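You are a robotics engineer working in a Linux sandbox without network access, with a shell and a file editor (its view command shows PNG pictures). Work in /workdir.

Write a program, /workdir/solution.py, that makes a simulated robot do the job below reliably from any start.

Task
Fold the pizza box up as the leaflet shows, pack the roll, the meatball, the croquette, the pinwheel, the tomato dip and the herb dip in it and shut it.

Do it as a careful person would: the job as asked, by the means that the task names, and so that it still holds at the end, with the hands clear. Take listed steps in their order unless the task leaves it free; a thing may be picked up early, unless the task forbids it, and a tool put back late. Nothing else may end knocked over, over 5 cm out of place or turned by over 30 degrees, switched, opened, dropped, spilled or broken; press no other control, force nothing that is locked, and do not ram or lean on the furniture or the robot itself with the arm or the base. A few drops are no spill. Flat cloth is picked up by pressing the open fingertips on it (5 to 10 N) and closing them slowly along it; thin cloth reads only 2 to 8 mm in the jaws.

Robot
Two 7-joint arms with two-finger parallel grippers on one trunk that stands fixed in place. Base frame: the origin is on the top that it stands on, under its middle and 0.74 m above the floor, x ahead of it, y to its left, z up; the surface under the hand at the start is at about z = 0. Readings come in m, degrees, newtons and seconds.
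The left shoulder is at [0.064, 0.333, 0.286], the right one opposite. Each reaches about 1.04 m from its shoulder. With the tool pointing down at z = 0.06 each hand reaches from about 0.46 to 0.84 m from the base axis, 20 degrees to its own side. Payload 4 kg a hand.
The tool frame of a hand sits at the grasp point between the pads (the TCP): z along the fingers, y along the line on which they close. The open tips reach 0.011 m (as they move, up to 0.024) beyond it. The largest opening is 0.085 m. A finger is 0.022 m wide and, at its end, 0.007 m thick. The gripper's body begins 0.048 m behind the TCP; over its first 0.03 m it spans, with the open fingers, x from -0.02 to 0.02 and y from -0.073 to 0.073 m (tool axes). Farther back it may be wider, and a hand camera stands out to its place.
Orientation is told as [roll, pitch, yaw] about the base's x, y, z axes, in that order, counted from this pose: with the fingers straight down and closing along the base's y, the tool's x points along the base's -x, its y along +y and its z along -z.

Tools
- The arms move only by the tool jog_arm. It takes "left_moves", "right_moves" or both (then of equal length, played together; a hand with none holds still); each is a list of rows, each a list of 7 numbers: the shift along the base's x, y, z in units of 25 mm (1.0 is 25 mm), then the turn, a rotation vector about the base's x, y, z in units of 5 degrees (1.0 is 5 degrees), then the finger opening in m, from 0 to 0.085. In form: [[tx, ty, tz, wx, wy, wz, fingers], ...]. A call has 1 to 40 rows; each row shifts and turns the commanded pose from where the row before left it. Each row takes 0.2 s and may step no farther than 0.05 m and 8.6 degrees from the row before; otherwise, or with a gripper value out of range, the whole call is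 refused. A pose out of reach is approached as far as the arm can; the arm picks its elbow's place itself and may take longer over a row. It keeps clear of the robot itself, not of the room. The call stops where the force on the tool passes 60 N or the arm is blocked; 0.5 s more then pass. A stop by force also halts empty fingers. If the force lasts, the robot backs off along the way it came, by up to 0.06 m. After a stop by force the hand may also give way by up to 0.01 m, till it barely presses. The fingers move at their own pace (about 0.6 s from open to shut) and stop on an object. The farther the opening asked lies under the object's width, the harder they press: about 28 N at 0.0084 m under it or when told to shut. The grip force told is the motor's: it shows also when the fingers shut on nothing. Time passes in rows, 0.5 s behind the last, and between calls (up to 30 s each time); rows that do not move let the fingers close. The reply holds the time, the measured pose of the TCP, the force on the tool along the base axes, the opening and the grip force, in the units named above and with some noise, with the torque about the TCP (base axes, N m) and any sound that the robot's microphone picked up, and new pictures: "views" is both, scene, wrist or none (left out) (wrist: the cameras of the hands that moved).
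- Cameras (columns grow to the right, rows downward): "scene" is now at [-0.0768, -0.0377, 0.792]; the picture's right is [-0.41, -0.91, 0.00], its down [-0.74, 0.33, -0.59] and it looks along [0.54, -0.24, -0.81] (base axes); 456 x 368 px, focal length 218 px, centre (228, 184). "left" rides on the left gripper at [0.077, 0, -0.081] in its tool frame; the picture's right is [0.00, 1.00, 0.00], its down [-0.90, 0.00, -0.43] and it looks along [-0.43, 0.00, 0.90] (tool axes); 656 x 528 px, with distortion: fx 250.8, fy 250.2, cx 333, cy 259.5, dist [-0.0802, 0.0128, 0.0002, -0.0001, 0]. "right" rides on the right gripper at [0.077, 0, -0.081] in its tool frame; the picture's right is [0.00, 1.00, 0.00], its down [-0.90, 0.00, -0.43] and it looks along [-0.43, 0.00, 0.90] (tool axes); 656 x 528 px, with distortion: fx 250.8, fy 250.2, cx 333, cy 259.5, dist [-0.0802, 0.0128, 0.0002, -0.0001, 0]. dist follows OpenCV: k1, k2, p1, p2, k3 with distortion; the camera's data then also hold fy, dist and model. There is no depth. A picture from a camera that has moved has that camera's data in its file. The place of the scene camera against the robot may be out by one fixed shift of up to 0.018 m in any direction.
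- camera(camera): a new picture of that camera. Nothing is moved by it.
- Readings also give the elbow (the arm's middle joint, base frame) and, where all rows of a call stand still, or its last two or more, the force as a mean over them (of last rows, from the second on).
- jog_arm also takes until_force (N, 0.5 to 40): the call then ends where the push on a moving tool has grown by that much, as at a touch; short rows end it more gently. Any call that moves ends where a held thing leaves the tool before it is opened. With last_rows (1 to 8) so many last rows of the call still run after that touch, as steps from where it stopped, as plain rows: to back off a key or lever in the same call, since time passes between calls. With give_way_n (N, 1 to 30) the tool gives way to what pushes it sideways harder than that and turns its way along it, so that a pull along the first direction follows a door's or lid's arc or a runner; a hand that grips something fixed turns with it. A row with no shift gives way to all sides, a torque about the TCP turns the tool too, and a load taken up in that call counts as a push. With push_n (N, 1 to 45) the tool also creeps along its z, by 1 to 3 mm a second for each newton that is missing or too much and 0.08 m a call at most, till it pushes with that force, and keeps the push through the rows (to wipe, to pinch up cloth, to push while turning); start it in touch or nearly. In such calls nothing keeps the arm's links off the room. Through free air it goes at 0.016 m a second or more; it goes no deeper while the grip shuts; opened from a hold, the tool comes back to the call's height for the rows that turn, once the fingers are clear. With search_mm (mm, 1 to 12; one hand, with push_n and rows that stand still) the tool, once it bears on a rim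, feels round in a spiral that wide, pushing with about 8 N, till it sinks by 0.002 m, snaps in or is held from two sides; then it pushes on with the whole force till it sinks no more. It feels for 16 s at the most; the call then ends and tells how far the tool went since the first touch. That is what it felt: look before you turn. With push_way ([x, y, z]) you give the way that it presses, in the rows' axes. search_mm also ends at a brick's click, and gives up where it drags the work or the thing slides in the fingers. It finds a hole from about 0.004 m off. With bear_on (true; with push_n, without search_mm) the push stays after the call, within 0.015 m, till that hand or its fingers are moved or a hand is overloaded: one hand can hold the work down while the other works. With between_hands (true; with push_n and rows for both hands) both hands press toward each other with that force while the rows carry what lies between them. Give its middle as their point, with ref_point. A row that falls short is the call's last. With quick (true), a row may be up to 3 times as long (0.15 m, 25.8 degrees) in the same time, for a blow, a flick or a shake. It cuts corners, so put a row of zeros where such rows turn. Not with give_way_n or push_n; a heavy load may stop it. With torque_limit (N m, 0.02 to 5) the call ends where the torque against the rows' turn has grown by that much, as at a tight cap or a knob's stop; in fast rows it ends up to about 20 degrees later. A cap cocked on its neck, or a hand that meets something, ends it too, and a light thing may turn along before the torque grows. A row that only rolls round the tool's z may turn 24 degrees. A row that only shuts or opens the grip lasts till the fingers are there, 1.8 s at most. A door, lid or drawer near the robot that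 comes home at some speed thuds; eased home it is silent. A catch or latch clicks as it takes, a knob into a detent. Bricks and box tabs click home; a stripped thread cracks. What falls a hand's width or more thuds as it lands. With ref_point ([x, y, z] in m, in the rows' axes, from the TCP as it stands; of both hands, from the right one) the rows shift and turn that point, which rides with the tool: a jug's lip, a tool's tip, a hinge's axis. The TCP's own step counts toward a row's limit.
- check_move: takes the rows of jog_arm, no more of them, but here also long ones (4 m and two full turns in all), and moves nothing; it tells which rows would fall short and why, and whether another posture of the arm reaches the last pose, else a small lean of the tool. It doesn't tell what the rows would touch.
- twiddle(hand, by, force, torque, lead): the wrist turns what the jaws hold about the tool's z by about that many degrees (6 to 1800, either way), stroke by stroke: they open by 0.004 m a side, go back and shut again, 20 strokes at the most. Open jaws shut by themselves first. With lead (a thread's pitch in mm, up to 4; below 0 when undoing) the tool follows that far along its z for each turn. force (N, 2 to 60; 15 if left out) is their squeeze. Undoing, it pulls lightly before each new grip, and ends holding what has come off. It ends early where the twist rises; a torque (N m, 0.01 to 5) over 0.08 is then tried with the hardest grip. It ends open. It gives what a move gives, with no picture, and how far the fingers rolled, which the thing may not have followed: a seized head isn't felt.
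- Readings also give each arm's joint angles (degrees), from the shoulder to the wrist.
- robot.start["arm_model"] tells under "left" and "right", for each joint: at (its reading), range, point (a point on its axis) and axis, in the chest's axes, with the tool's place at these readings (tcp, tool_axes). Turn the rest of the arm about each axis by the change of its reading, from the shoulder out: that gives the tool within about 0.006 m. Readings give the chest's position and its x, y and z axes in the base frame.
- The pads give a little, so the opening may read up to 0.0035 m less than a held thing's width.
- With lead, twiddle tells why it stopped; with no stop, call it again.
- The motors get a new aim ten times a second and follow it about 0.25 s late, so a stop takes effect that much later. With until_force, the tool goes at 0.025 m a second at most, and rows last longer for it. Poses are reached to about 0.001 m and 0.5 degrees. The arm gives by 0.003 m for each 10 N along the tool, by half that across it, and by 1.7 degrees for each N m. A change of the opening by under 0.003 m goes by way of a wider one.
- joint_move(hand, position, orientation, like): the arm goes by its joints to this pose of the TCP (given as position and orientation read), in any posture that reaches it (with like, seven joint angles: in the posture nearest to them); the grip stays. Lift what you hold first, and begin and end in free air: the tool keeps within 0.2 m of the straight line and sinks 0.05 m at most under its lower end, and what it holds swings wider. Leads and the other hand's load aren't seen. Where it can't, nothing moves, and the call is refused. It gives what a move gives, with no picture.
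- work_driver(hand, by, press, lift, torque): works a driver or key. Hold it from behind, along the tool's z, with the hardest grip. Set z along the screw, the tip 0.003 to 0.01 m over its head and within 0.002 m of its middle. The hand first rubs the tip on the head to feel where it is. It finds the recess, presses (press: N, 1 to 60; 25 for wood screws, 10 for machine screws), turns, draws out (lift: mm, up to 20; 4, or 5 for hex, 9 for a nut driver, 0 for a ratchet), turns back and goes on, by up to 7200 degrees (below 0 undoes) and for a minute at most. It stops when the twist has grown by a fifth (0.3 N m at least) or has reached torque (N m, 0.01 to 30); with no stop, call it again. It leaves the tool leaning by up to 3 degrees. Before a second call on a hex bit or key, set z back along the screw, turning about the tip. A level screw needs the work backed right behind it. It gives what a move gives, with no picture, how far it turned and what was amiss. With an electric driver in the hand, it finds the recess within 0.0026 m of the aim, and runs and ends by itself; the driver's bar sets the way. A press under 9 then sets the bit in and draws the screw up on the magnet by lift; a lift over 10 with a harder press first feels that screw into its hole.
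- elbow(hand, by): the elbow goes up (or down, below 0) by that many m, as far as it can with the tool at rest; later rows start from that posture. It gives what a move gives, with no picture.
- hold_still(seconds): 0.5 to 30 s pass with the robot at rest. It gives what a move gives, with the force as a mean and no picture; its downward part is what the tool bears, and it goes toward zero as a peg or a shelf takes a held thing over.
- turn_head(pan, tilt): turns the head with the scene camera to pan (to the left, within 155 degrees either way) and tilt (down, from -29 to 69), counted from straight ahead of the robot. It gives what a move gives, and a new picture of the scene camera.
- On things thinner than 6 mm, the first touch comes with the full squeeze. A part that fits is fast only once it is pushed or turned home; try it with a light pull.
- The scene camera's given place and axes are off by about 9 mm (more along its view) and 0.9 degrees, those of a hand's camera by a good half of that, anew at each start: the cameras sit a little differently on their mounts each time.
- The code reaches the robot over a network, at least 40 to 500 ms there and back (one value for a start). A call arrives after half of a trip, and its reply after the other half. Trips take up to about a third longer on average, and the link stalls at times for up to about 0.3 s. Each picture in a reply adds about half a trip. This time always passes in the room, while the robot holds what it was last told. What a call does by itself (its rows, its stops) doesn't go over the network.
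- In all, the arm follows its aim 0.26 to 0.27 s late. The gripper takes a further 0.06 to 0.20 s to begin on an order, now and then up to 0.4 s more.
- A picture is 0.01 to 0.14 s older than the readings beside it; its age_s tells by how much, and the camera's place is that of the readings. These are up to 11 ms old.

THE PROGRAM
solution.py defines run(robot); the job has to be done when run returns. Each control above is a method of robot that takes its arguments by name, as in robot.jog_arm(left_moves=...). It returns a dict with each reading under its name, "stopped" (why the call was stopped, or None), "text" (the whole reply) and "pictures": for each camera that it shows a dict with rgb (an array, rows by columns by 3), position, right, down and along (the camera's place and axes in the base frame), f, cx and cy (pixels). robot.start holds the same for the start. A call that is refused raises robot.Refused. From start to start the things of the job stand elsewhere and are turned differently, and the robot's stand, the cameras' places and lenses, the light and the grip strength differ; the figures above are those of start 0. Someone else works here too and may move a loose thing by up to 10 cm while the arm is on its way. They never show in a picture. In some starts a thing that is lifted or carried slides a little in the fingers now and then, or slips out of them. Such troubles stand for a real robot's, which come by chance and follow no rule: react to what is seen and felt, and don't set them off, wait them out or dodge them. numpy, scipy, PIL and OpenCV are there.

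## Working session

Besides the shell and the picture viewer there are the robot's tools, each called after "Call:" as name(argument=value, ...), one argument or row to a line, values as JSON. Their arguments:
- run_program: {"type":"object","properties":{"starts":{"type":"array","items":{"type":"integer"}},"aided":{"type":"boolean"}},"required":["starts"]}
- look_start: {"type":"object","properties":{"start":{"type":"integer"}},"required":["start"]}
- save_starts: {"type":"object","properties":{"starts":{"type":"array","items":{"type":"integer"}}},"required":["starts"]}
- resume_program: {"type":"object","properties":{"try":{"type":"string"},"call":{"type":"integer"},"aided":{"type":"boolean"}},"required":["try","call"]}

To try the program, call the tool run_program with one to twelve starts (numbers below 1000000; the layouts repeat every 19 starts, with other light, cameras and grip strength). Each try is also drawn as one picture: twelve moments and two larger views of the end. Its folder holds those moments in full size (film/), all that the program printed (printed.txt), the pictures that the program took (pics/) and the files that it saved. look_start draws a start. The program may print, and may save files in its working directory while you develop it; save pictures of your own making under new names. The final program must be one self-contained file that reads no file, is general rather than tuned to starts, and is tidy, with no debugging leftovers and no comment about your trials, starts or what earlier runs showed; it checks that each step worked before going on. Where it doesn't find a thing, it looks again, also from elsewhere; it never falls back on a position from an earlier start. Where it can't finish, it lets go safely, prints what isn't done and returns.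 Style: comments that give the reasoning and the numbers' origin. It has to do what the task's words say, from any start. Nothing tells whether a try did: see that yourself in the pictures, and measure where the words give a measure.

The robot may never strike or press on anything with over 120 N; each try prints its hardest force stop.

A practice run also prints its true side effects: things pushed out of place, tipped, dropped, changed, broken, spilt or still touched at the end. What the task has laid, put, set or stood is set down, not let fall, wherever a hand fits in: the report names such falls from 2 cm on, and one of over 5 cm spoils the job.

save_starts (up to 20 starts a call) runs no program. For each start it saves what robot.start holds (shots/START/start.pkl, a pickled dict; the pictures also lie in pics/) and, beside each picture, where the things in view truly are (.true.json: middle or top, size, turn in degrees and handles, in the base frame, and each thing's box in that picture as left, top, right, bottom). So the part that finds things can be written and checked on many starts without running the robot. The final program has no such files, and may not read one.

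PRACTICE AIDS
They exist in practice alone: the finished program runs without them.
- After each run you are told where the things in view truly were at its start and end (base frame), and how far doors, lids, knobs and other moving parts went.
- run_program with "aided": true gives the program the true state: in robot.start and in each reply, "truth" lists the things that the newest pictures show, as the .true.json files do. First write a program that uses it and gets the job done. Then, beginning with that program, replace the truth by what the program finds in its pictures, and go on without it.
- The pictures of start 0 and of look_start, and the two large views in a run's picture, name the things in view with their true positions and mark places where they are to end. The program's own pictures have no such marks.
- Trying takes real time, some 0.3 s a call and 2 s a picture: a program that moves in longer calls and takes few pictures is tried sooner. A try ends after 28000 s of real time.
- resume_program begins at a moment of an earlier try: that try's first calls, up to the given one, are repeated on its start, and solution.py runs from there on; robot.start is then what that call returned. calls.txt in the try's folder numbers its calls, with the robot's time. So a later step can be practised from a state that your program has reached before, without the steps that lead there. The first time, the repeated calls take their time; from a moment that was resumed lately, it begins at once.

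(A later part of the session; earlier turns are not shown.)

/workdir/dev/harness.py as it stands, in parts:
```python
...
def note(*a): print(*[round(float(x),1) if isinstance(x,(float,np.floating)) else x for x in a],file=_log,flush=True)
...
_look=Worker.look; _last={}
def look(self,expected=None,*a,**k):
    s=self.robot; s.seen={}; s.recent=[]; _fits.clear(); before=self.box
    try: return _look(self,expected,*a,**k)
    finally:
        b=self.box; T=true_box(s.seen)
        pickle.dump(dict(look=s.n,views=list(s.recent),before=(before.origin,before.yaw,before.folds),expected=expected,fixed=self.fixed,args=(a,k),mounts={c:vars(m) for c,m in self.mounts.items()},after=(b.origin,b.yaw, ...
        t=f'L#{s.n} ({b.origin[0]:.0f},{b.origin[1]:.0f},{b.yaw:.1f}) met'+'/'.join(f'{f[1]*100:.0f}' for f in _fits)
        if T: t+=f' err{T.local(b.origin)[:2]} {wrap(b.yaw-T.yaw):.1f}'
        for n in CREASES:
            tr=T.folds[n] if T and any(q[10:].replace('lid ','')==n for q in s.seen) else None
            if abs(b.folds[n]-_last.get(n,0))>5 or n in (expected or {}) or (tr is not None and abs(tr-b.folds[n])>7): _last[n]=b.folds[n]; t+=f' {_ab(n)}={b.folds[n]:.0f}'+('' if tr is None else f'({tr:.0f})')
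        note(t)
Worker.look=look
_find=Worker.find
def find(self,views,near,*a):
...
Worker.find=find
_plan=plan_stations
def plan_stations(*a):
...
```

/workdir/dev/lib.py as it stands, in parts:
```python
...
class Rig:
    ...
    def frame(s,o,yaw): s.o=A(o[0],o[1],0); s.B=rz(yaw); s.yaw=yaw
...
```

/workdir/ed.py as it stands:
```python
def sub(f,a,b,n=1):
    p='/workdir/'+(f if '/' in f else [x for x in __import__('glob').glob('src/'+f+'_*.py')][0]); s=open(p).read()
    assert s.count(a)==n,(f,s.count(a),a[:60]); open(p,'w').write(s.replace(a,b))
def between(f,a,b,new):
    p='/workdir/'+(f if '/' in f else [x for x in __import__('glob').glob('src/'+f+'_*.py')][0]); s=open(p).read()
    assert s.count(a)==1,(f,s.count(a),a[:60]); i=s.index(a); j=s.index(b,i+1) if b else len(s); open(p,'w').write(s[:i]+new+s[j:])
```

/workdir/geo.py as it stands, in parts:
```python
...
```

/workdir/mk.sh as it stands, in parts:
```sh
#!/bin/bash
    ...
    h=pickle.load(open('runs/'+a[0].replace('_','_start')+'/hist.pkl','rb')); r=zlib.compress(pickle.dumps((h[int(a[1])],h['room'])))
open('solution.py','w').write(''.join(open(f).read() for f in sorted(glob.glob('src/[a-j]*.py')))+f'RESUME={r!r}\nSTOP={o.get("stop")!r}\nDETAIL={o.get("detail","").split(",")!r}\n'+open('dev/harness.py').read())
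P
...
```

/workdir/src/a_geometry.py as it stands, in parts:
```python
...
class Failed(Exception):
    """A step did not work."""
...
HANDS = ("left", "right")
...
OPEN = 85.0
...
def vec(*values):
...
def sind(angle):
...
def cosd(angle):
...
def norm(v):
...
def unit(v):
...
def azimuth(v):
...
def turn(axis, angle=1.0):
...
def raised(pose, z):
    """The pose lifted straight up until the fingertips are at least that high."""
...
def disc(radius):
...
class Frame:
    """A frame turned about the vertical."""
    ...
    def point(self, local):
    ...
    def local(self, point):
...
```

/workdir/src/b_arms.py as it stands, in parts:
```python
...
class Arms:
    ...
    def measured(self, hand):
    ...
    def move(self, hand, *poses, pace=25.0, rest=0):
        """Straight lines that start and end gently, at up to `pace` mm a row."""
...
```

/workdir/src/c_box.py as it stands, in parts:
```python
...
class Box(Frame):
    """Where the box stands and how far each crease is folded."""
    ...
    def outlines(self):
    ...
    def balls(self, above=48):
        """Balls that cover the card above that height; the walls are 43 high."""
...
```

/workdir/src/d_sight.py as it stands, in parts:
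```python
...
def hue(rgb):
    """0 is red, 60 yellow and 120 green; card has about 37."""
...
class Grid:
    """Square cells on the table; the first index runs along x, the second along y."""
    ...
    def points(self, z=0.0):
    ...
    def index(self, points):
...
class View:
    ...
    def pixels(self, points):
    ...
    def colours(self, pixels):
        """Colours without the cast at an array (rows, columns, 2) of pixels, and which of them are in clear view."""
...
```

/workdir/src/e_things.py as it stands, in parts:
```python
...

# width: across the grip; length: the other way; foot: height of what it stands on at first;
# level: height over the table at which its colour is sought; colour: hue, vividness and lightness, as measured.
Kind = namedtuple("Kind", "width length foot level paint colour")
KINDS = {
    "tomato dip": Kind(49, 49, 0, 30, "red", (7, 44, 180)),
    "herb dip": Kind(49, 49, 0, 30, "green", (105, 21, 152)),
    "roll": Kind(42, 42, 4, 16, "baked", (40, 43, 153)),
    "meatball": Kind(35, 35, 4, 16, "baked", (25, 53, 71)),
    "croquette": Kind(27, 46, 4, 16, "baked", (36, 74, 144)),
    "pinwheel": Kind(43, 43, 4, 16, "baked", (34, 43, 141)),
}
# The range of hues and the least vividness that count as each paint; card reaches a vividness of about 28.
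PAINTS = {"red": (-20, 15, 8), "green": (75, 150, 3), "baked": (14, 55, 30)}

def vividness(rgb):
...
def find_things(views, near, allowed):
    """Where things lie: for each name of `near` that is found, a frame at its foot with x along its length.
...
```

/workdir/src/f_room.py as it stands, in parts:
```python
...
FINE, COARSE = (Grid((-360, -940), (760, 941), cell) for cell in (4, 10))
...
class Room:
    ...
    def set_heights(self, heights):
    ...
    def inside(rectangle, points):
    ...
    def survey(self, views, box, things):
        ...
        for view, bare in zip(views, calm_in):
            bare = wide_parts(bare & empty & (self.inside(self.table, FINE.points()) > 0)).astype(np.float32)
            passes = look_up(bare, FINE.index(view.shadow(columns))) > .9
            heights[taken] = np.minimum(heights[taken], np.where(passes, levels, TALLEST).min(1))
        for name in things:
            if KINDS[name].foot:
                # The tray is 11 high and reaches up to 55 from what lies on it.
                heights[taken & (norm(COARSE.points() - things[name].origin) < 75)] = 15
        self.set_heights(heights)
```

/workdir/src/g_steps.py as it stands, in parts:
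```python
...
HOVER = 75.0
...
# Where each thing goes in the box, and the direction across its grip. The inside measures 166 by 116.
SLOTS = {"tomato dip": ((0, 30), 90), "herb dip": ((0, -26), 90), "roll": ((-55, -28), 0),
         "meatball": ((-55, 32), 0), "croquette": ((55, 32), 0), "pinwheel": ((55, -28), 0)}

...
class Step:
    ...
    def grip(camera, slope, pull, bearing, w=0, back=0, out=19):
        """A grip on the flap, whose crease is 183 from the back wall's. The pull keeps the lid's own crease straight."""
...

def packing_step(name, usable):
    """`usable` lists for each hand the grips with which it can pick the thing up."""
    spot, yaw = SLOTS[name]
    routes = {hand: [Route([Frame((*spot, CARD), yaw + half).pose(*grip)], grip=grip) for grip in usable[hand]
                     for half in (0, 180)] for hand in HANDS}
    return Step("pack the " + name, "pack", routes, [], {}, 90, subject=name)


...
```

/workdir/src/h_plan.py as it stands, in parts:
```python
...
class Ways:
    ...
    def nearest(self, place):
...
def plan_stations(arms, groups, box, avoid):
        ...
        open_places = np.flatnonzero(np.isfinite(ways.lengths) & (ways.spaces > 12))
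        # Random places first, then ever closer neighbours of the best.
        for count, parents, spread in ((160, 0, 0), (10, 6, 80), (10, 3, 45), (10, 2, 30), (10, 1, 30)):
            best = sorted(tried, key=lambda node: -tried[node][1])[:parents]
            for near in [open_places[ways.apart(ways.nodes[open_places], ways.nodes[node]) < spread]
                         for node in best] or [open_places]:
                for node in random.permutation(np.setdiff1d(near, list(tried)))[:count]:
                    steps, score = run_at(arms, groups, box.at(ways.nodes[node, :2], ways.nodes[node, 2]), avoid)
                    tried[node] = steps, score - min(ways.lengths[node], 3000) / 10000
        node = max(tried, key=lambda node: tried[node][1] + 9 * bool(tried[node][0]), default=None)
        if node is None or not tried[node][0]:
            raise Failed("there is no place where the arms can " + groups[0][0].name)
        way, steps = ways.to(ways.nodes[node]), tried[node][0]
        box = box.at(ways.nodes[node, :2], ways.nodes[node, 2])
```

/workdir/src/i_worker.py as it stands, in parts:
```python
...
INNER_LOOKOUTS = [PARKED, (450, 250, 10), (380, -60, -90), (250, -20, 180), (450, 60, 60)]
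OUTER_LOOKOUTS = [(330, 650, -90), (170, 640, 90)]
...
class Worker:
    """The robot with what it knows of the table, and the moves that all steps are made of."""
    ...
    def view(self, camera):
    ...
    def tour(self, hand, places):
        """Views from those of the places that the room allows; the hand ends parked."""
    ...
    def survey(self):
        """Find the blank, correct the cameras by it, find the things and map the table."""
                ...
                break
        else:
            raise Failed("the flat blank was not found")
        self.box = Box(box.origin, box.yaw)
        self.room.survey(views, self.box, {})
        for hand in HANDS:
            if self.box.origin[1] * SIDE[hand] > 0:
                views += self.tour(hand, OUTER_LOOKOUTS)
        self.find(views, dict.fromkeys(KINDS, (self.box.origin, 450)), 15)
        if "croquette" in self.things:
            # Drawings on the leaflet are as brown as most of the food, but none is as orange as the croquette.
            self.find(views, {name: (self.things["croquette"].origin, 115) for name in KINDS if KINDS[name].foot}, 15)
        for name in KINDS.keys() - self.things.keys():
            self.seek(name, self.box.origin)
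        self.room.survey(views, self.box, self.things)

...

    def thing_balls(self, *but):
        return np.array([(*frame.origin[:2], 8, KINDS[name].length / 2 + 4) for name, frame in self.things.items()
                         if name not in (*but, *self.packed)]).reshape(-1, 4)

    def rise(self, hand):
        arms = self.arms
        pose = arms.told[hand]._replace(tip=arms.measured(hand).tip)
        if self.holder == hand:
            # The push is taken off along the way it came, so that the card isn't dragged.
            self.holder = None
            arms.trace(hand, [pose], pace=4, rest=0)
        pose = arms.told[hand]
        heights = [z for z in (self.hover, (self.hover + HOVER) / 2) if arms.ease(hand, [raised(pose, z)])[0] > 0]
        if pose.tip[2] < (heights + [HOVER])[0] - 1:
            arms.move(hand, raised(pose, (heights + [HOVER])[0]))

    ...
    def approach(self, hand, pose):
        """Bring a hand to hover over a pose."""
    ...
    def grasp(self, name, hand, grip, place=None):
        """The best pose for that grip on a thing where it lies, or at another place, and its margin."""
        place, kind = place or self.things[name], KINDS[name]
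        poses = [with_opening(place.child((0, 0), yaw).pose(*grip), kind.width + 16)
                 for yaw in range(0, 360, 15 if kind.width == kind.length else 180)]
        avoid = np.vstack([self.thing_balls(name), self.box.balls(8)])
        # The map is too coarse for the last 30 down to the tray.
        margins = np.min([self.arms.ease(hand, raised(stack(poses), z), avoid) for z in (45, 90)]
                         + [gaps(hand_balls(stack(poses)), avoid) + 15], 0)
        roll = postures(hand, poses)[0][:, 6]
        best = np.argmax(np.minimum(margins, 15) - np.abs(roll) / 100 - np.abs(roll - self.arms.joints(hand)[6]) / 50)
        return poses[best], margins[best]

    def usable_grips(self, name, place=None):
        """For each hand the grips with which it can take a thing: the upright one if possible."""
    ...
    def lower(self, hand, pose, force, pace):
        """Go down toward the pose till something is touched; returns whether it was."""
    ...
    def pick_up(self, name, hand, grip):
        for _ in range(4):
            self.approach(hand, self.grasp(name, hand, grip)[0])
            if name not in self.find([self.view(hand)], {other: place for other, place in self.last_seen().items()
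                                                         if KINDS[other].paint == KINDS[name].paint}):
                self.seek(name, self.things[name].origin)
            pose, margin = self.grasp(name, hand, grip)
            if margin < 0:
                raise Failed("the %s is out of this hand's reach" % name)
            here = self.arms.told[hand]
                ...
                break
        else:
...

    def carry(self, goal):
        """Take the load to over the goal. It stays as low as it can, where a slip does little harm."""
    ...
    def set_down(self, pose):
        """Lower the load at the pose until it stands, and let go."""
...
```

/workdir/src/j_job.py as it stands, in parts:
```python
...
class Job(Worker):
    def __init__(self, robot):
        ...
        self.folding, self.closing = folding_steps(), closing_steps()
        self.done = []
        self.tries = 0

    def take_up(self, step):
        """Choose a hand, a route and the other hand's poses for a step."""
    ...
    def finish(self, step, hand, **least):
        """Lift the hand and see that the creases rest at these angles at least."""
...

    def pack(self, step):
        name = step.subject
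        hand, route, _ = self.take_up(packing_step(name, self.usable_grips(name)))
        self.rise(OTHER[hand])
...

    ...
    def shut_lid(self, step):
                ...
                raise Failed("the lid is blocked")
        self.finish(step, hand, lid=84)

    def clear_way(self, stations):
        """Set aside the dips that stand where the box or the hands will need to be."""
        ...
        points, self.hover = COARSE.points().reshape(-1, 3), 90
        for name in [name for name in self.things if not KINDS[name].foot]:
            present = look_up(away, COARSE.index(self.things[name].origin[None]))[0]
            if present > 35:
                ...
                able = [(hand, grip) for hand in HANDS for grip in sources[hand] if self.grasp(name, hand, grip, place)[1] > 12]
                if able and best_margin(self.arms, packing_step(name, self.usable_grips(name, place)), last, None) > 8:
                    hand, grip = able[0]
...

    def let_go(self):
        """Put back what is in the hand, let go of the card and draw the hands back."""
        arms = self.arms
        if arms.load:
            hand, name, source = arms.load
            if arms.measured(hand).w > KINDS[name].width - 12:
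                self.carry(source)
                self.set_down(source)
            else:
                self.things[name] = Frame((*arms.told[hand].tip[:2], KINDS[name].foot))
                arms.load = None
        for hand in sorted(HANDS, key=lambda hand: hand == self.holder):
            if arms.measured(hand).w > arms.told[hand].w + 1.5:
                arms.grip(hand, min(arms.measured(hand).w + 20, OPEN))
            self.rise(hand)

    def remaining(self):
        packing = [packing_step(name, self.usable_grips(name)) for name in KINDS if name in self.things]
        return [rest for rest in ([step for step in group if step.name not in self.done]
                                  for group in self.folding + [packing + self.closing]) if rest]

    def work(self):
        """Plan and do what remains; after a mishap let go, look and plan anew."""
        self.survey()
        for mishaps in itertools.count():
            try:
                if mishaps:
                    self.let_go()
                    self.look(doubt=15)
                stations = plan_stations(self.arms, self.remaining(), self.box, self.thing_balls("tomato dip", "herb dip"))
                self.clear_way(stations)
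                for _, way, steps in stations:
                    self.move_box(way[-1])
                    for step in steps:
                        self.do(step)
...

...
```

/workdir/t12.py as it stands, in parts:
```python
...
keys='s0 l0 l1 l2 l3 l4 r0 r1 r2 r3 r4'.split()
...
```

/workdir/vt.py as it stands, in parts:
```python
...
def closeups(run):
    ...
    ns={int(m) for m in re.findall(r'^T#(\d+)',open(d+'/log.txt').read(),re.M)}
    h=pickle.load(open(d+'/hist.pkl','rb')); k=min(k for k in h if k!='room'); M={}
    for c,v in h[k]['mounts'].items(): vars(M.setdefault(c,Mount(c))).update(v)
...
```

View /workdir/pics/t.png

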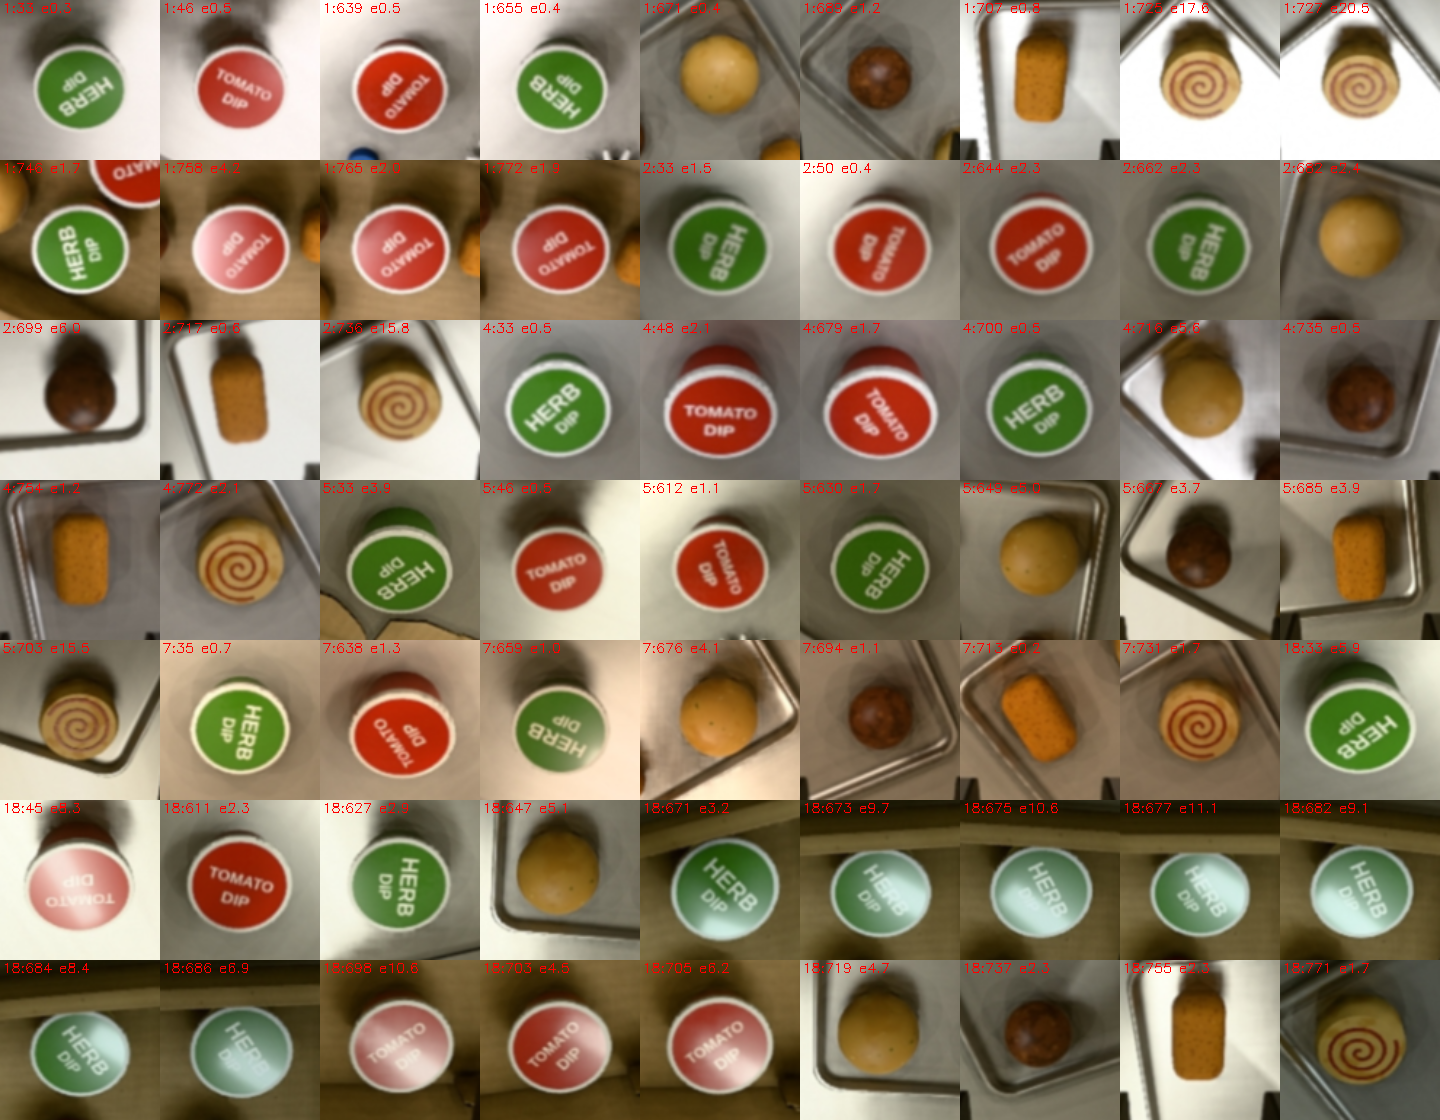

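```bash
cd /workdir && cat > e1.py <<'E'
from ed import *
between('e','# width: across','# The range of hues','''# width: across the grip; length: the other way; foot: height of what it stands on at first;
# level: height of its outline over the table; colour: hue, vividness and lightness, as measured.
Kind = namedtuple("Kind", "width length foot level paint colour")
KINDS = {
    "tomato dip": Kind(49, 49, 0, 30, "red", (7, 44, 180)),
    "herb dip": Kind(49, 49, 0, 30, "green", (105, 21, 152)),
    "roll": Kind(42, 42, 4, 17, "baked", (40, 43, 153)),
    "meatball": Kind(35, 35, 4, 18, "baked", (25, 53, 71)),
    "croquette": Kind(27, 46, 4, 18, "baked", (36, 74, 144)),
    "pinwheel": Kind(43, 43, 4, 21, "baked", (34, 43, 141)),
}
''')
sub('e','(75, 150, 3)','(75, 170, 3)')
s=open('src/e_things.py').read().rstrip('\n')+'''


def pinpoint(view, name, point, others):
    """A thing's exact place in a close view, by its outline; its mirror image and glare pull its colour aside.

    It is sought within 130 of the point and away from the points `others`. Returns a frame at its foot, or None.
    """
    kind, grid = KINDS[name], Grid(point - 160, point + 160, 1)
    rgb, clear = view.colours(view.pixels(grid.points(kind.level)))
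    slopes = np.array(np.gradient(ndimage.gaussian_filter(np.log(rgb + 15), (1, 1, 0)), axis=(0, 1)))
    low, high, least = PAINTS[kind.paint]
    painted = ndimage.gaussian_filter(1.0 * (low < hue(rgb)) * (hue(rgb) < high) * (vividness(rgb) > .6 * least), 8)
    likely = np.minimum(painted, .6) - .6 - norm(grid.points(point[2]) - point) / 1500
    likely[norm(grid.points(point[2]) - point) > 130] = -1
    for other in others:
        likely[norm(grid.points(other[2]) - other) < 25] = -1
    edges = {}
    for bearing in range(0, 180, 10):
        across = norm(slopes[0] * cosd(bearing) + slopes[1] * sind(bearing))
        edges[bearing] = clear * np.tanh(across / .04) * (across / (np.hypot(*norm(slopes)) + 1e-6)) ** 8
    best, angles = (0, None), np.arange(0, 360, 10)
    for yaw in range(0, 180, 6) if kind.length > kind.width else [0]:
        # A circle, or for the croquette a rectangle with round corners.
        ring, power = np.c_[cosd(angles), sind(angles)], 2 if kind.length == kind.width else 4
        ring /= np.sum(ring ** power, 1, keepdims=True) ** (1 / power)
        half = vec(kind.length, kind.width) / 2
        bearings = np.round((azimuth((ring ** (power - 1) / half).T) + yaw) / 10).astype(int) % 18 * 10
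        cells = np.round(ring * half @ turn(Z, yaw)[:2, :2].T).astype(int)
        score = likely + np.mean([np.roll(edges[b], -cell, (0, 1)) for b, cell in zip(bearings, cells)], 0)
        if score.max() > best[0]:
            best = score.max(), Frame(grid.points(kind.foot).reshape(-1, 3)[np.argmax(score)], yaw)
    return best


'''
open('src/e_things.py','w').write(s)
E
python3 e1.py; cat > t17.py <<'E'
exec(open('vt.py').read())
ims=[]; R={}
for run in sys.argv[1:] or ('059_1','059_2','059_4','059_5','059_7','059_18'):
    for n,v,T,name in closeups(run):
        oth=[f.origin for k,f in T.items() if k!=name]
        t=time.process_time(); s,f=pinpoint(v,name,T[name].origin+(9,9,0),oth); t=time.process_time()-t
        s2,_=pinpoint(v,name,T[name].origin,oth+[T[name].origin])
        d=(f.origin-T[name].origin)*(1,1,0); away=unit((T[name].origin-v.place)*(1,1,0))
        R.setdefault(name,[]).append(f'{norm(d):.1f}({d@away:.1f})'+(f'y{(f.yaw-T[name].yaw+90)%180-90:.0f}' if name=='croquette' else '')+f' {s*100:.0f}/{s2*100:.0f};')
for k,v in R.items(): print(k,*v)
E
python3 t17.py; python3 t15.py 059_5:768 059_2:800; python3 - <<'E'
import pickle
f=open('/workdir/runs/059_start18/views.pkl','rb'); last=None
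while True:
    try: p=pickle.load(f)
    except EOFError: break
    for t in p.get('truth') or []:
        if t['name']=='pizza box leaflet':
            if (t['centre'],t['yaw'])!=last: print(seen if last else '',p['n'],t['centre'],t['yaw'],t['size']); last=(t['centre'],t['yaw'])
            seen=p['n']
E
```

```text
herb dip 1.0(-1.0) 85/6; 1.4(-0.0) 87/24; 1.0(0.9) 98/15; 1.4(1.4) 91/8; 1.4(-1.4) 97/11; 1.0(-0.6) 97/9; 1.4(-1.4) 97/14; 2.2(-2.2) 96/27; 0.0(0.0) 97/3; 0.0(0.0) 96/2; 2.0(0.9) 83/13; 3.0(-2.8) 92/34; 3.2(-3.1) 84/24; 2.2(2.1) 97/9; 3.2(3.1) 90/1; 2.2(2.1) 66/0; 3.2(3.1) 91/3; 2.0(1.5) 82/4; 2.8(2.7) 95/2; 2.2(2.2) 70/4;
tomato dip 1.4(-0.3) 84/0; 1.0(1.0) 94/0; 2.2(2.0) 98/1; 2.0(2.0) 97/1; 2.0(1.9) 97/5; 1.4(1.4) 90/0; 1.4(-1.0) 98/2; 1.4(-1.4) 97/35; 2.0(-1.9) 97/18; 1.0(-0.9) 87/2; 0.0(0.0) 87/0; 2.2(2.1) 95/3; 5.4(-5.4) 60/9; 2.2(-1.9) 93/0; 1.4(-1.4) 59/22; 1.0(-0.5) 98/27; 2.0(-1.4) 89/29;
roll 1.0(-1.0) 90/46; 2.2(2.2) 85/30; 2.2(1.9) 87/35; 1.0(0.5) 87/43; 0.0(0.0) 81/36; 2.2(-2.0) 88/33; 2.0(-2.0) 86/36;
meatball 0.0(0.0) 94/23; 1.0(0.8) 75/41; 1.4(1.0) 91/2; 1.0(-1.0) 86/45; 1.0(-1.0) 93/25; 3.0(-2.7) 91/30;
croquette 1.4(1.2)y1 89/61; 1.4(1.4)y-4 84/50; 1.0(0.9)y1 88/49; 1.4(1.4)y-4 87/42; 1.4(-1.1)y-3 88/54; 1.4(-0.9)y0 88/54;
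pinwheel 2.0(-0.9) 85/42; 1.0(-0.4) 86/41; 0.0(0.0) 85/53; 1.0(0.8) 88/38; 2.0(-2.0) 80/22; 1.4(1.0) 88/41; 2.0(-1.1) 84/34;
 4 [0.467, 0.262, 0.133] -80.0 [0.42, 0.193, 0.265]
29 647 [0.468, 0.262, 0.133] -80.0 [0.42, 0.193, 0.265]
814 820 [0.473, 0.266, 0.133] -78.0 [0.42, 0.193, 0.265]
```

View /workdir/pics/t.png

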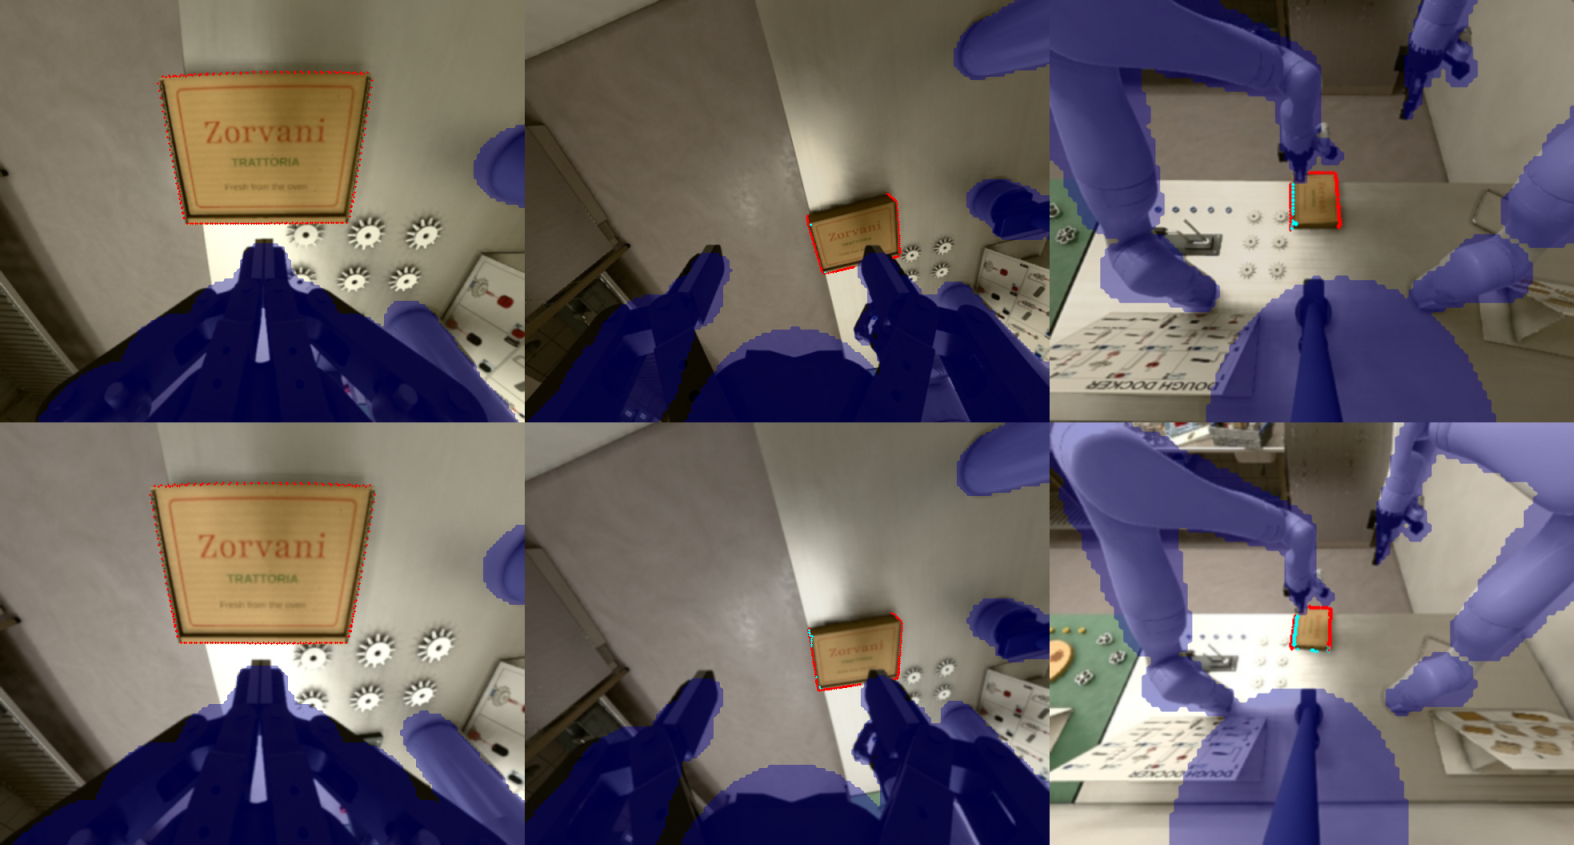

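```bash
cd /workdir && sed -i 's|        half = vec(kind.length, kind.width) / 2$|        half = vec(kind.length, kind.width) / 2 - 2.7 * (kind.paint != "baked")|' src/e_things.py && python3 t17.py | head -2; ./lc 059_18 784 840 all | cut -c1-150; cat maps.py | head -40
```

```text
herb dip 0.0(0.0) 99/14; 0.0(0.0) 99/22; 1.4(1.4) 99/11; 1.0(-0.9) 99/8; 1.0(-0.5) 99/16; 1.0(-0.6) 99/11; 0.0(0.0) 99/24; 1.4(-1.3) 98/39; 0.0(0.0) 99/7; 1.0(0.5) 99/7; 3.2(2.2) 92/33; 3.2(-3.2) 99/58; 3.0(-2.9) 98/37; 2.8(2.8) 84/4; 2.8(2.7) 67/4; 2.2(-0.6) 50/6; 6.4(6.4) 74/4; 2.2(2.2) 63/4; 3.2(2.3) 83/4; 2.8(2.8) 53/4;
tomato dip 0.0(0.0) 98/0; 1.0(1.0) 99/0; 1.4(1.0) 90/9; 1.4(1.2) 97/10; 1.4(1.3) 98/9; 0.0(0.0) 99/0; 1.4(-1.0) 99/8; 1.0(-0.6) 99/47; 0.0(0.0) 99/25; 1.0(0.9) 98/8; 1.0(-0.5) 99/9; 1.0(0.7) 99/3; 4.5(-4.5) 66/13; 2.8(-2.8) 99/7; 0.0(0.0) 37/21; 1.4(-0.3) 86/29; 0.0(0.0) 73/27;
.#784 rise l[56.4 -27.3 169.7] w54.6 F[-0.4 -0.4 -0.1] 
.#785 retreat l[76.1 -26.1 194.1] JM[48 39 -1 71 2 88 4]
.#786 retreat l[158.8 -275.9 380.4] JM[15 23 1 60 0 97 1]
.#787 retreat l[154.9 -274.5 330.9] JM[15 23 1 69 0 88 0]
.#788 approach r[110.3 169.7 220.6] F[0.4 -0.3 0.2] 
.#789 approach r[-30.1 -64.2 169.8] JM[34 40 1 71 0 83 4]
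L#792 (398,-83,126.9) met97/97 err[0.8 -0.3] -0.0
.#793 bear_on r[-30.2 -63.5 49.2] F[1.4 0.1 -0.7] 
.#794 press r[-29.4 -64.4 45.6] F[0.1 1.7 5.3] 
.#795 press r[-29.4 -64.5 45.3] F[1. 3.1 12.9] 
.#796 press r[-29.5 -64.5 45.2] F[-0.8 2.3 14.1] 
.#797 press r[-29.5 -64.5 45.1] F[-0.3 0.5 15.4] 
.#798 approach l[156.2 -273.2 330.5] w85.3 F[0.1 0. 0.6] 
.#799 approach l[180.6 -257. 344.9] JM[15 19 1 75 0 86 1]
.#800 approach l[210.2 124. 294.9] JM[61 -1 -12 108 2 64 77]
.#801 approach l[79. 234.6 170.4] JM[78 27 -3 96 7 48 65]
L#804 (400,-82,126.7) met92/91 err[0.9 -2.] -0.2
.#805 tuck_wings l[78.9 234.3 95.8] w85.3 F[-0.1 -0. -0.4] 
-#806 tuck_wings l[78.8 34. 133.] w85.3 F[-0.4 1.1 1.9] 
.#807 tuck_wings l[78.8 15.9 116.7] w85.3 F[0.2 0.9 1.] 
.#808 tuck_wings r[-29.5 -103.6 70.9] F[-0.5 0.3 0.5] 
.#809 tuck_wings r[-86.9 -52.3 174.3] JM[28 39 1 72 2 83 10]
.#810 tuck_wings r[-148.3 40.3 163.4] JM[10 24 2 100 -9 60 -56]
.#811 tuck_wings r[-155.9 6.8 95.7] JM[11 33 2 99 -10 52 -56]
L#814 (399,-84,126.6) met90/91 err[-0.4 0.3] 0.1 BW=91(91) L=39(38)
.#815 tuck_wings r[-129.9 7.3 96.1] F[-0.1 1. -0.2] 
.#816 tuck_wings l[57.8 -17.7 67.9] w85.3 F[-0. 1.1 1.1] r[-110.7 -25.7 46.8] F[0.3 0.9 0.2] 
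.#817 rise r[-110.7 -25.7 46.8] F[-0.4 0.6 0.4] 
.#818 rise r[-110.6 -26.2 170.5] F[-1.1 -0.7 0.6] 
.#819 rise l[58.3 -18.4 170.4] w85.3 F[0.3 -0.1 -0.2] 
L#822 (403,-80,122.3) met98/98/98/98 err[-0.9 -0.] 0.2 BW=91(91) L=70(70) F=99(98) LW=86(87) RW=81(86)
== tuck in the wings at call 822
.#823 approach l[58.2 -8.1 169.9] F[-0.2 0. 0.4] 
.#824 approach l[-0.3 -21.5 140.7] JM[48 38 0 80 0 62 100]
L#827 (404,-80,122.1) met97/97 err[-0.9 -0.5] 0.0
.#828 shut_lid l[-0.3 -21.7 118.5] F[-0.1 -0.2 -0.2] 
.#829 shut_lid l[-0.7 -36. 93.] F[-0.7 -0.4 0.7] 
.#830 shut_lid l[-0.4 -41.8 75.8] F[-1.5 0.5 0.7] 
.#831 shut_lid l[-0.3 -43.8 66.7] F[0.7 -0.6 0.4] 
.#832 shut_lid l[-0.6 -44.7 55.] F[-0. 0.1 0.6] 
-#833 shut_lid l[-1. -45.4 44.2] F[-0.5 -0.5 2.6] 
-#834 shut_lid l[-1. -45.4 37.3] F[1.8 -1. 5.8] 
.#835 rise l[-1.6 -46. 140.4] F[-0.4 0.5 1.1] 
L#838 (404,-79,122.5) met94/95/97/97 err[-0.5 -0.4] 0.1 L=84(92)
== press the lid shut at call 838
DONE
END cpu 114 mem 361
from geo import *
import pickle
out=[]
res=0.0035
for s in range(19):
    st=pickle.load(open(f'shots/{s}/start.pkl','rb'))
    im=ortho(st['pictures']['scene'],[0,0],-90,(-1.1,1.1),(-0.35,0.75),res,0)
    im=cv2.convertScaleAbs(im,alpha=130/np.median(im[im>0]))
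    px=lambda x,y:(int((-y+1.1)/res),int((0.75-x)/res))
    for y in (-.33,.33): cv2.circle(im,px(.06,y),int(.245/res),(255,0,0),1);cv2.circle(im,px(.06,y),3,(255,0,0),-1)
    for x in np.arange(-.2,.71,.2):
        for y in np.arange(-1,1.01,.2): cv2.circle(im,px(x,y),1,(0,0,255),-1)
    cv2.circle(im,px(0,0),3,(0,255,0),-1)
    cv2.putText(im,str(s),(5,25),0,.9,(255,255,0),2)
    out.append(im)
out+= [out[0]*0]*2
cv2.imwrite('pics/maps.png',np.vstack([np.hstack(out[i*3:i*3+3]) for i in range(7)])[:,:,::-1])
```

```bash
cd /workdir && cat > t18.py <<'E'
# maps of runs with true things
exec(open('vo.py').read())
ims=[]
for run in sys.argv[1:]:
    d='runs/'+run.replace('_','_start'); h=pickle.load(open(d+'/hist.pkl','rb')); table,free,H=h['room']
    f=open(d+'/views.pkl','rb'); T={}
    while True:
        try: p=pickle.load(f)
        except EOFError: break
        if p.get('n',99)>40: break
        for t in p.get('truth') or []: T[t['name'],tuple(t.get('centre',()))]=t
    im=cv2.resize(cv2.applyColorMap((H*255./290).astype(np.uint8),cv2.COLORMAP_VIRIDIS),None,fx=5,fy=5,interpolation=0)
    px=lambda P:np.round((COARSE.index(P)[...,::-1]+.5)*5).astype(np.int32)
    for t in T.values():
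        if 'size' in t and 'centre' in t and 'now' not in t:
            cv2.polylines(im,[px(Frame(np.array(t['centre'])*1000,t.get('yaw',0)).point(np.array([(1,1,0),(1,-1,0),(-1,-1,0),(-1,1,0)])*t['size']*500))],True,(0,0,255),1)
    for k,e in h.items():
        if k!='room':
            for o in Box(*e['box']).outlines(): cv2.polylines(im,[px(o)],True,(200,200,200),1)
            for n,(o,y) in e['things'].items(): cv2.circle(im,tuple(map(int,px(o))),10,(0,200,255),1)
    cv2.rectangle(im,*[tuple(map(int,q)) for q in px(table)],(255,255,0),1)
    im=np.ascontiguousarray(im[::-1,::-1]); cv2.putText(im,run,(5,20),0,.7,(255,255,255),2); ims.append(im)
ims+=[ims[0]*0]*(len(ims)%2)
cv2.imwrite('pics/t.png',cv2.resize(np.vstack([np.hstack(ims[k:k+2]) for k in range(0,len(ims),2)]),None,fx=.8,fy=.8,interpolation=cv2.INTER_AREA))
E
python3 t18.py 059_18 059_1; python3 -c "
import cv2,numpy as np,glob
a=cv2.imread('pics/t.png'); l=sorted(glob.glob('runs/059_start18/pics/*.png'),key=lambda s:int(s.split('/')[-1].split('_')[0]))[-12:-9]
b=np.hstack([cv2.resize(cv2.imread(n),(656,528)) for n in l]); b=cv2.resize(b,(a.shape[1],405),interpolation=cv2.INTER_AREA); cv2.imwrite('pics/t.png',np.vstack([a,b]))"
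```

```text
(no output)
```

View /workdir/pics/t.png

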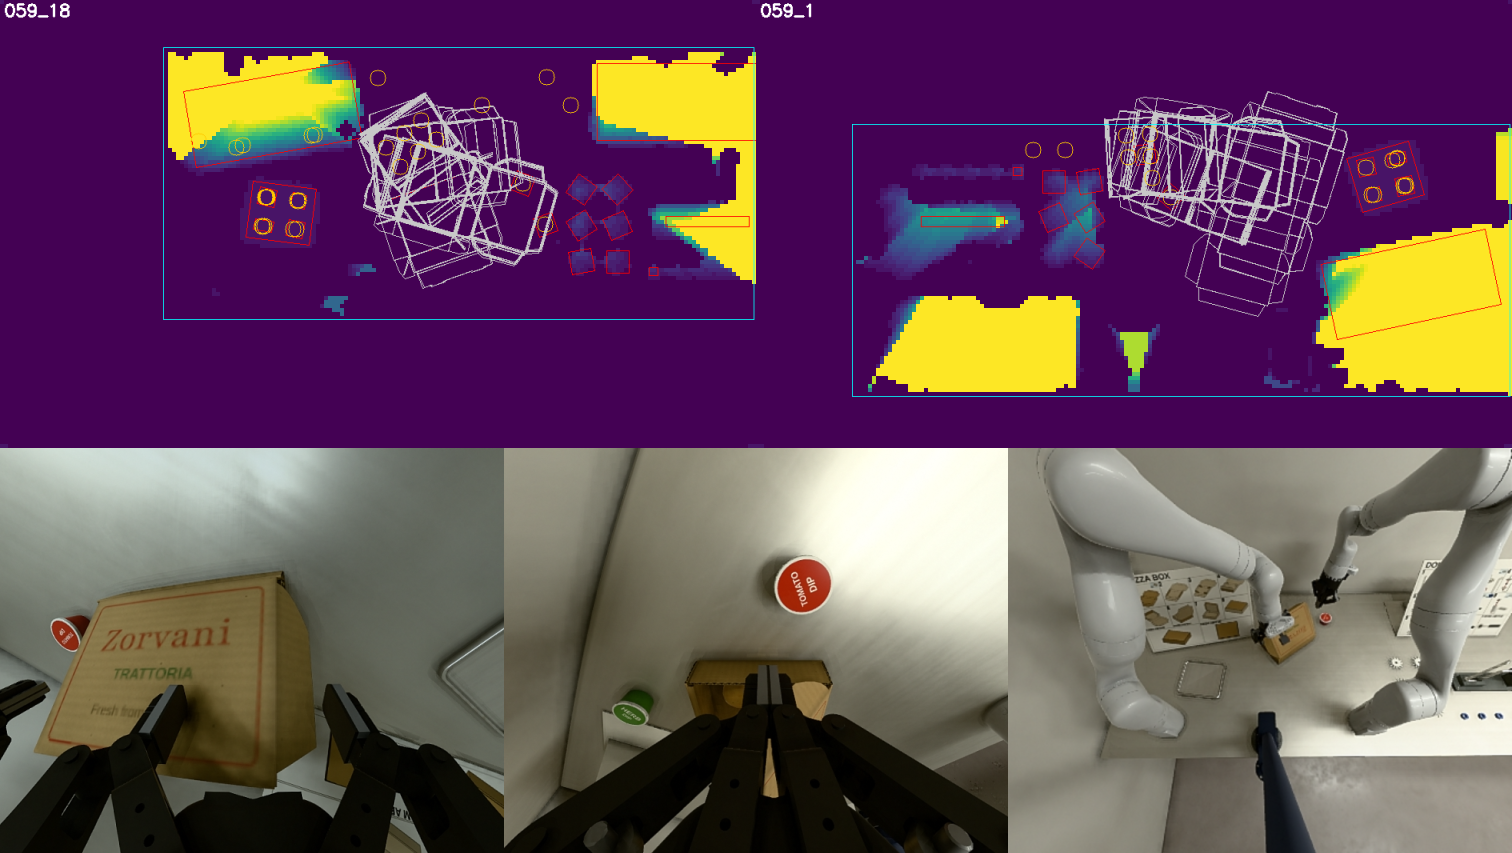

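```bash
cd /workdir && cat > e1.py <<'E'
from ed import *
sub('e','''        # A circle, or for the croquette a rectangle with round corners.
''','''        # A circle, or for the croquette a rectangle with round corners. A dip's label is 2.7 inside its rim.
''')
sub('e','''    best, angles = (0, None), np.arange(0, 360, 10)
''','''    # True outlines score 0.75 and more, chance ones up to about 0.55.
    best, angles = (.6, None), np.arange(0, 360, 10)
''')
sub('e','    return best\n','    return best[1]\n')
sub('f','''        self.set_heights(heights)

''','''        self.set_heights(ndimage.maximum_filter(heights, footprint=disc(1)))

''')
sub('g','''"roll": ((-55, -28), 0),
         "meatball": ((-55, 32), 0), "croquette": ((55, 32), 0), "pinwheel": ((55, -28), 0)}''','''"roll": ((-58, -26), 0),
         "meatball": ((-58, 33), 0), "croquette": ((58, 33), 0), "pinwheel": ((58, -26), 0)}''')
between('i','        self.find(views, dict.fromkeys(KINDS','    def look(self','''        self.things = self.find(views, dict.fromkeys(KINDS, (self.box.origin, 450)))
        if "croquette" in self.things:
            # Drawings on the leaflet are as brown as most of the food, but none is as orange as the croquette.
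            tray = self.things["croquette"].origin, 115
            self.things.update(self.find(views, {name: tray for name in KINDS if KINDS[name].foot}))
        for name in KINDS.keys() - self.things.keys():
            self.seek(name, self.box.origin)
        self.room.survey(views, self.box, self.things)

    def find(self, views, near):
        """The places beside the box of those things in `near` that the views show."""
        card = self.box.points()
        return find_things(views, near, lambda point: norm(card - point).min() > 15
                           and self.room.inside(self.room.table, point) > 0)

    def seek(self, name, point):
        """Look for a thing from all sides."""
        for hand in HANDS:
            self.tour(hand, [])
        views = sum((self.tour(hand, OUTER_LOOKOUTS + INNER_LOOKOUTS) for hand in HANDS), [self.view("scene")])
        near = {other: (frame.origin, 5) for other, frame in self.things.items() if other not in self.packed}
        found = self.find(views, {**near, name: (point, 150)})
        if name not in found:
            raise Failed("the %s was not found" % name)
        self.things[name] = found[name]

    def spot(self, name, hand):
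        """Correct a thing's place by this hand's camera; returns whether it was seen."""
        found = pinpoint(self.view(hand), name, self.things[name].origin,
                         [frame.origin for other, frame in self.things.items() if other != name])
        self.things[name] = found or self.things[name]
        return bool(found)

''')
between('i','''            if name not in self.find([self.view(hand)]''','            pose, margin = self.grasp','''            if not self.spot(name, hand):
                self.seek(name, self.things[name].origin)
                self.approach(hand, self.grasp(name, hand, grip)[0])
                self.spot(name, hand)
''')
sub('i','''        avoid = np.vstack([self.thing_balls(name), self.box.balls(8)])
''','''        avoid = np.vstack([self.thing_balls(name, packed=True), self.box.balls(8)])
''')
between('i','    def thing_balls','    def rise','''    def thing_balls(self, *but, packed=False):
        return np.array([(*frame.origin[:2], 8, KINDS[name].length / 2 + 4) for name, frame in self.things.items()
                         if name not in but and (packed or name not in self.packed)]).reshape(-1, 4)

''')
sub('j','''        for name in [name for name in self.things if not KINDS[name].foot]:
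''','''        for name in [name for name in DIPS if name not in self.packed]:
''')
sub('j','self.thing_balls("tomato dip", "herb dip")','self.thing_balls(*DIPS)')
sub('e','# The range of hues','DIPS = ["tomato dip", "herb dip"]\n# The range of hues')
sub('j','''                self.clear_way(stations)
''','''                if len(stations) > 1 or stations[0][2][0].action != "pack":
                    self.clear_way(stations)
''')
between('j','        self.finish(step, hand, lid=84)','    def clear_way','''        # From above, a lid that has sprung up a little looks shut. A shut one lies under the walls' tops.
        self.arms.move(hand, raised(pose, HOVER), rest=15)
        sprung = self.lower(hand, raised(pose, 44), 3, 2)
        self.finish(step, hand, lid=76)
        if sprung:
            raise Failed("the lid does not stay shut")

''')
between('j','    def let_go','    def remaining','''    def let_go(self):
        """Put back what is in the hand, let go of the card and draw the hands back."""
        arms = self.arms
        if arms.load and arms.measured(arms.load[0]).w > KINDS[arms.load[1]].width - 12:
            source = arms.load[2]
            self.carry(source)
            self.set_down(source)
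        arms.load = None
        for hand in sorted(HANDS, key=lambda hand: hand == self.holder):
            if arms.measured(hand).w > arms.told[hand].w + 1.5:
                arms.grip(hand, min(arms.measured(hand).w + 20, OPEN))
            self.rise(hand)

    def recover(self):
        """After a mishap, let go and see how things stand."""
        arms, load = self.arms, self.arms.load
        if load:
            self.things[load[1]] = Frame(arms.told[load[0]].tip[:2])
        self.let_go()
        self.look(doubt=15)
        if not load:
            return
        hand, name, _ = load
        arms.grip(hand, OPEN)
        if not self.spot(name, hand):
            self.seek(name, self.things[name].origin)
        spot = self.box.local(self.things[name].origin)[:2]
        if self.fixed and all(np.abs(spot) < (85, 62)) and not any(self.usable_grips(name).values()):
            # It has fallen into a corner of the box, and takes the slot that is nearest.
            owner = min(KINDS.keys() - self.packed, key=lambda other: norm(spot - self.slots[other][0]))
            self.slots[owner] = self.slots[name]
            self.packed.append(name)

''')
sub('j','''                    self.let_go()
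                    self.look(doubt=15)
                stations''','''                    self.recover()
                stations''')
sub('j','''        packing = [packing_step(name, self.usable_grips(name)) for name in KINDS if name in self.things]
''','''        packing = [self.packing(name) for name in KINDS if name not in self.packed]
''')
sub('j','self.take_up(packing_step(name, self.usable_grips(name)))','self.take_up(self.packing(name))')
sub('j','packing_step(name, self.usable_grips(name, place))','self.packing(name, place)')
sub('j','''    def pack(self, step):''','''    def packing(self, name, place=None):
        return packing_step(name, *self.slots[name], self.usable_grips(name, place))

    def pack(self, step):''')
sub('j','''        self.done = []
''','''        self.slots = dict(SLOTS)
        self.done = []
''')
sub('g','def packing_step(name, usable):','def packing_step(name, spot, yaw, usable):')
sub('g','    spot, yaw = SLOTS[name]\n','')
sub('h','tried[node] = steps, score - min(ways.lengths[node], 3000) / 10000','tried[node] = steps, score - min(ways.lengths[node], 3000) / 10000 + min(ways.spaces[node], 30) / 150')
between('dev/harness.py','_find=Worker.find','_plan=plan','''def _tn(self,r):
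    S=self.robot.seen
    note(f'T#{self.robot.n}',*[f"{n[:3]}({f.origin[0]:.0f},{f.origin[1]:.0f})"+(f"e{norm((f.origin-np.array(S[n]['centre'])*1000)[:2]):.1f}"+(f"y{(f.yaw-S[n]['yaw']+90)%180-90:.0f}" if n=='croquette' else '')+(f" tilt{S[n]['tilt']} z{S[n]['centre'][2]}" if S[n].get('tilt',0)>8 else '') if n in S else '') for n,f in r.items()])
_find=Worker.find; _spot=Worker.spot
def find(self,*a):
    r=_find(self,*a); _tn(self,r); return r
def spot(self,name,*a,**k):
    self.robot.seen={}; r=_spot(self,name,*a,**k); _tn(self,{name:self.things[name]})
    if not r: note('FAILED spot',name)
    return r
Worker.find=find; Worker.spot=spot
''')
E
python3 e1.py; cat t12.py; ./mk.sh
```

```text
from vo import *
keys='s0 l0 l1 l2 l3 l4 r0 r1 r2 r3 r4'.split()
def short(s): return ''.join(w[0] for w in s.name.split() if w not in('the','of','in','up','and','it'))
def setup(n):
    V,B,T=calibrated(n); r=Room(); th={k:Frame(np.array(T[k]['centre'])*1000,T[k]['yaw']) for k in KINDS}
    r.survey([V[k] for k in keys],B,th); a=object.__new__(Arms); a.room=r
    return a,B,th
if __name__=='__main__':
  t=time.time(); G=folding_steps(); C=closing_steps(); print('steps',time.time()-t)
  for n in map(int,sys.argv[1:]):
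    a,B,th=setup(n); t=time.time()
    def usable(k): 
        f=th[k]; out={}
        for h in HANDS:
            ok=[g for g in grips(k) if a.ease(h,[raised(Frame((*f.origin[:2],KINDS[k].foot),f.yaw+y).pose(*g),z) for y in range(0,360,180 if k=='croquette' else 30) for z in (45,90)]).reshape(-1,2).min(1).max()>10]
            out[h]=ok[:1] if ok and ok[0].R[2,2]<-.99 else ok
        return out
    groups=G+[[packing_step(k,usable(k)) for k in KINDS]+C]
    avoid=np.array([(*th[k].origin,25) for k in KINDS if KINDS[k].foot])
    try:
        st=plan_stations(a,groups,B,avoid)
        print(n,f'{time.time()-t:.0f}s',' | '.join(f"({b.origin[0]:.0f},{b.origin[1]:.0f},{b.yaw:.0f}) "+' '.join(short(s) for s in ss if s.action!='pack') for b,w,ss in st),flush=True)
    except Failed as e: print(n,e,flush=True)
```

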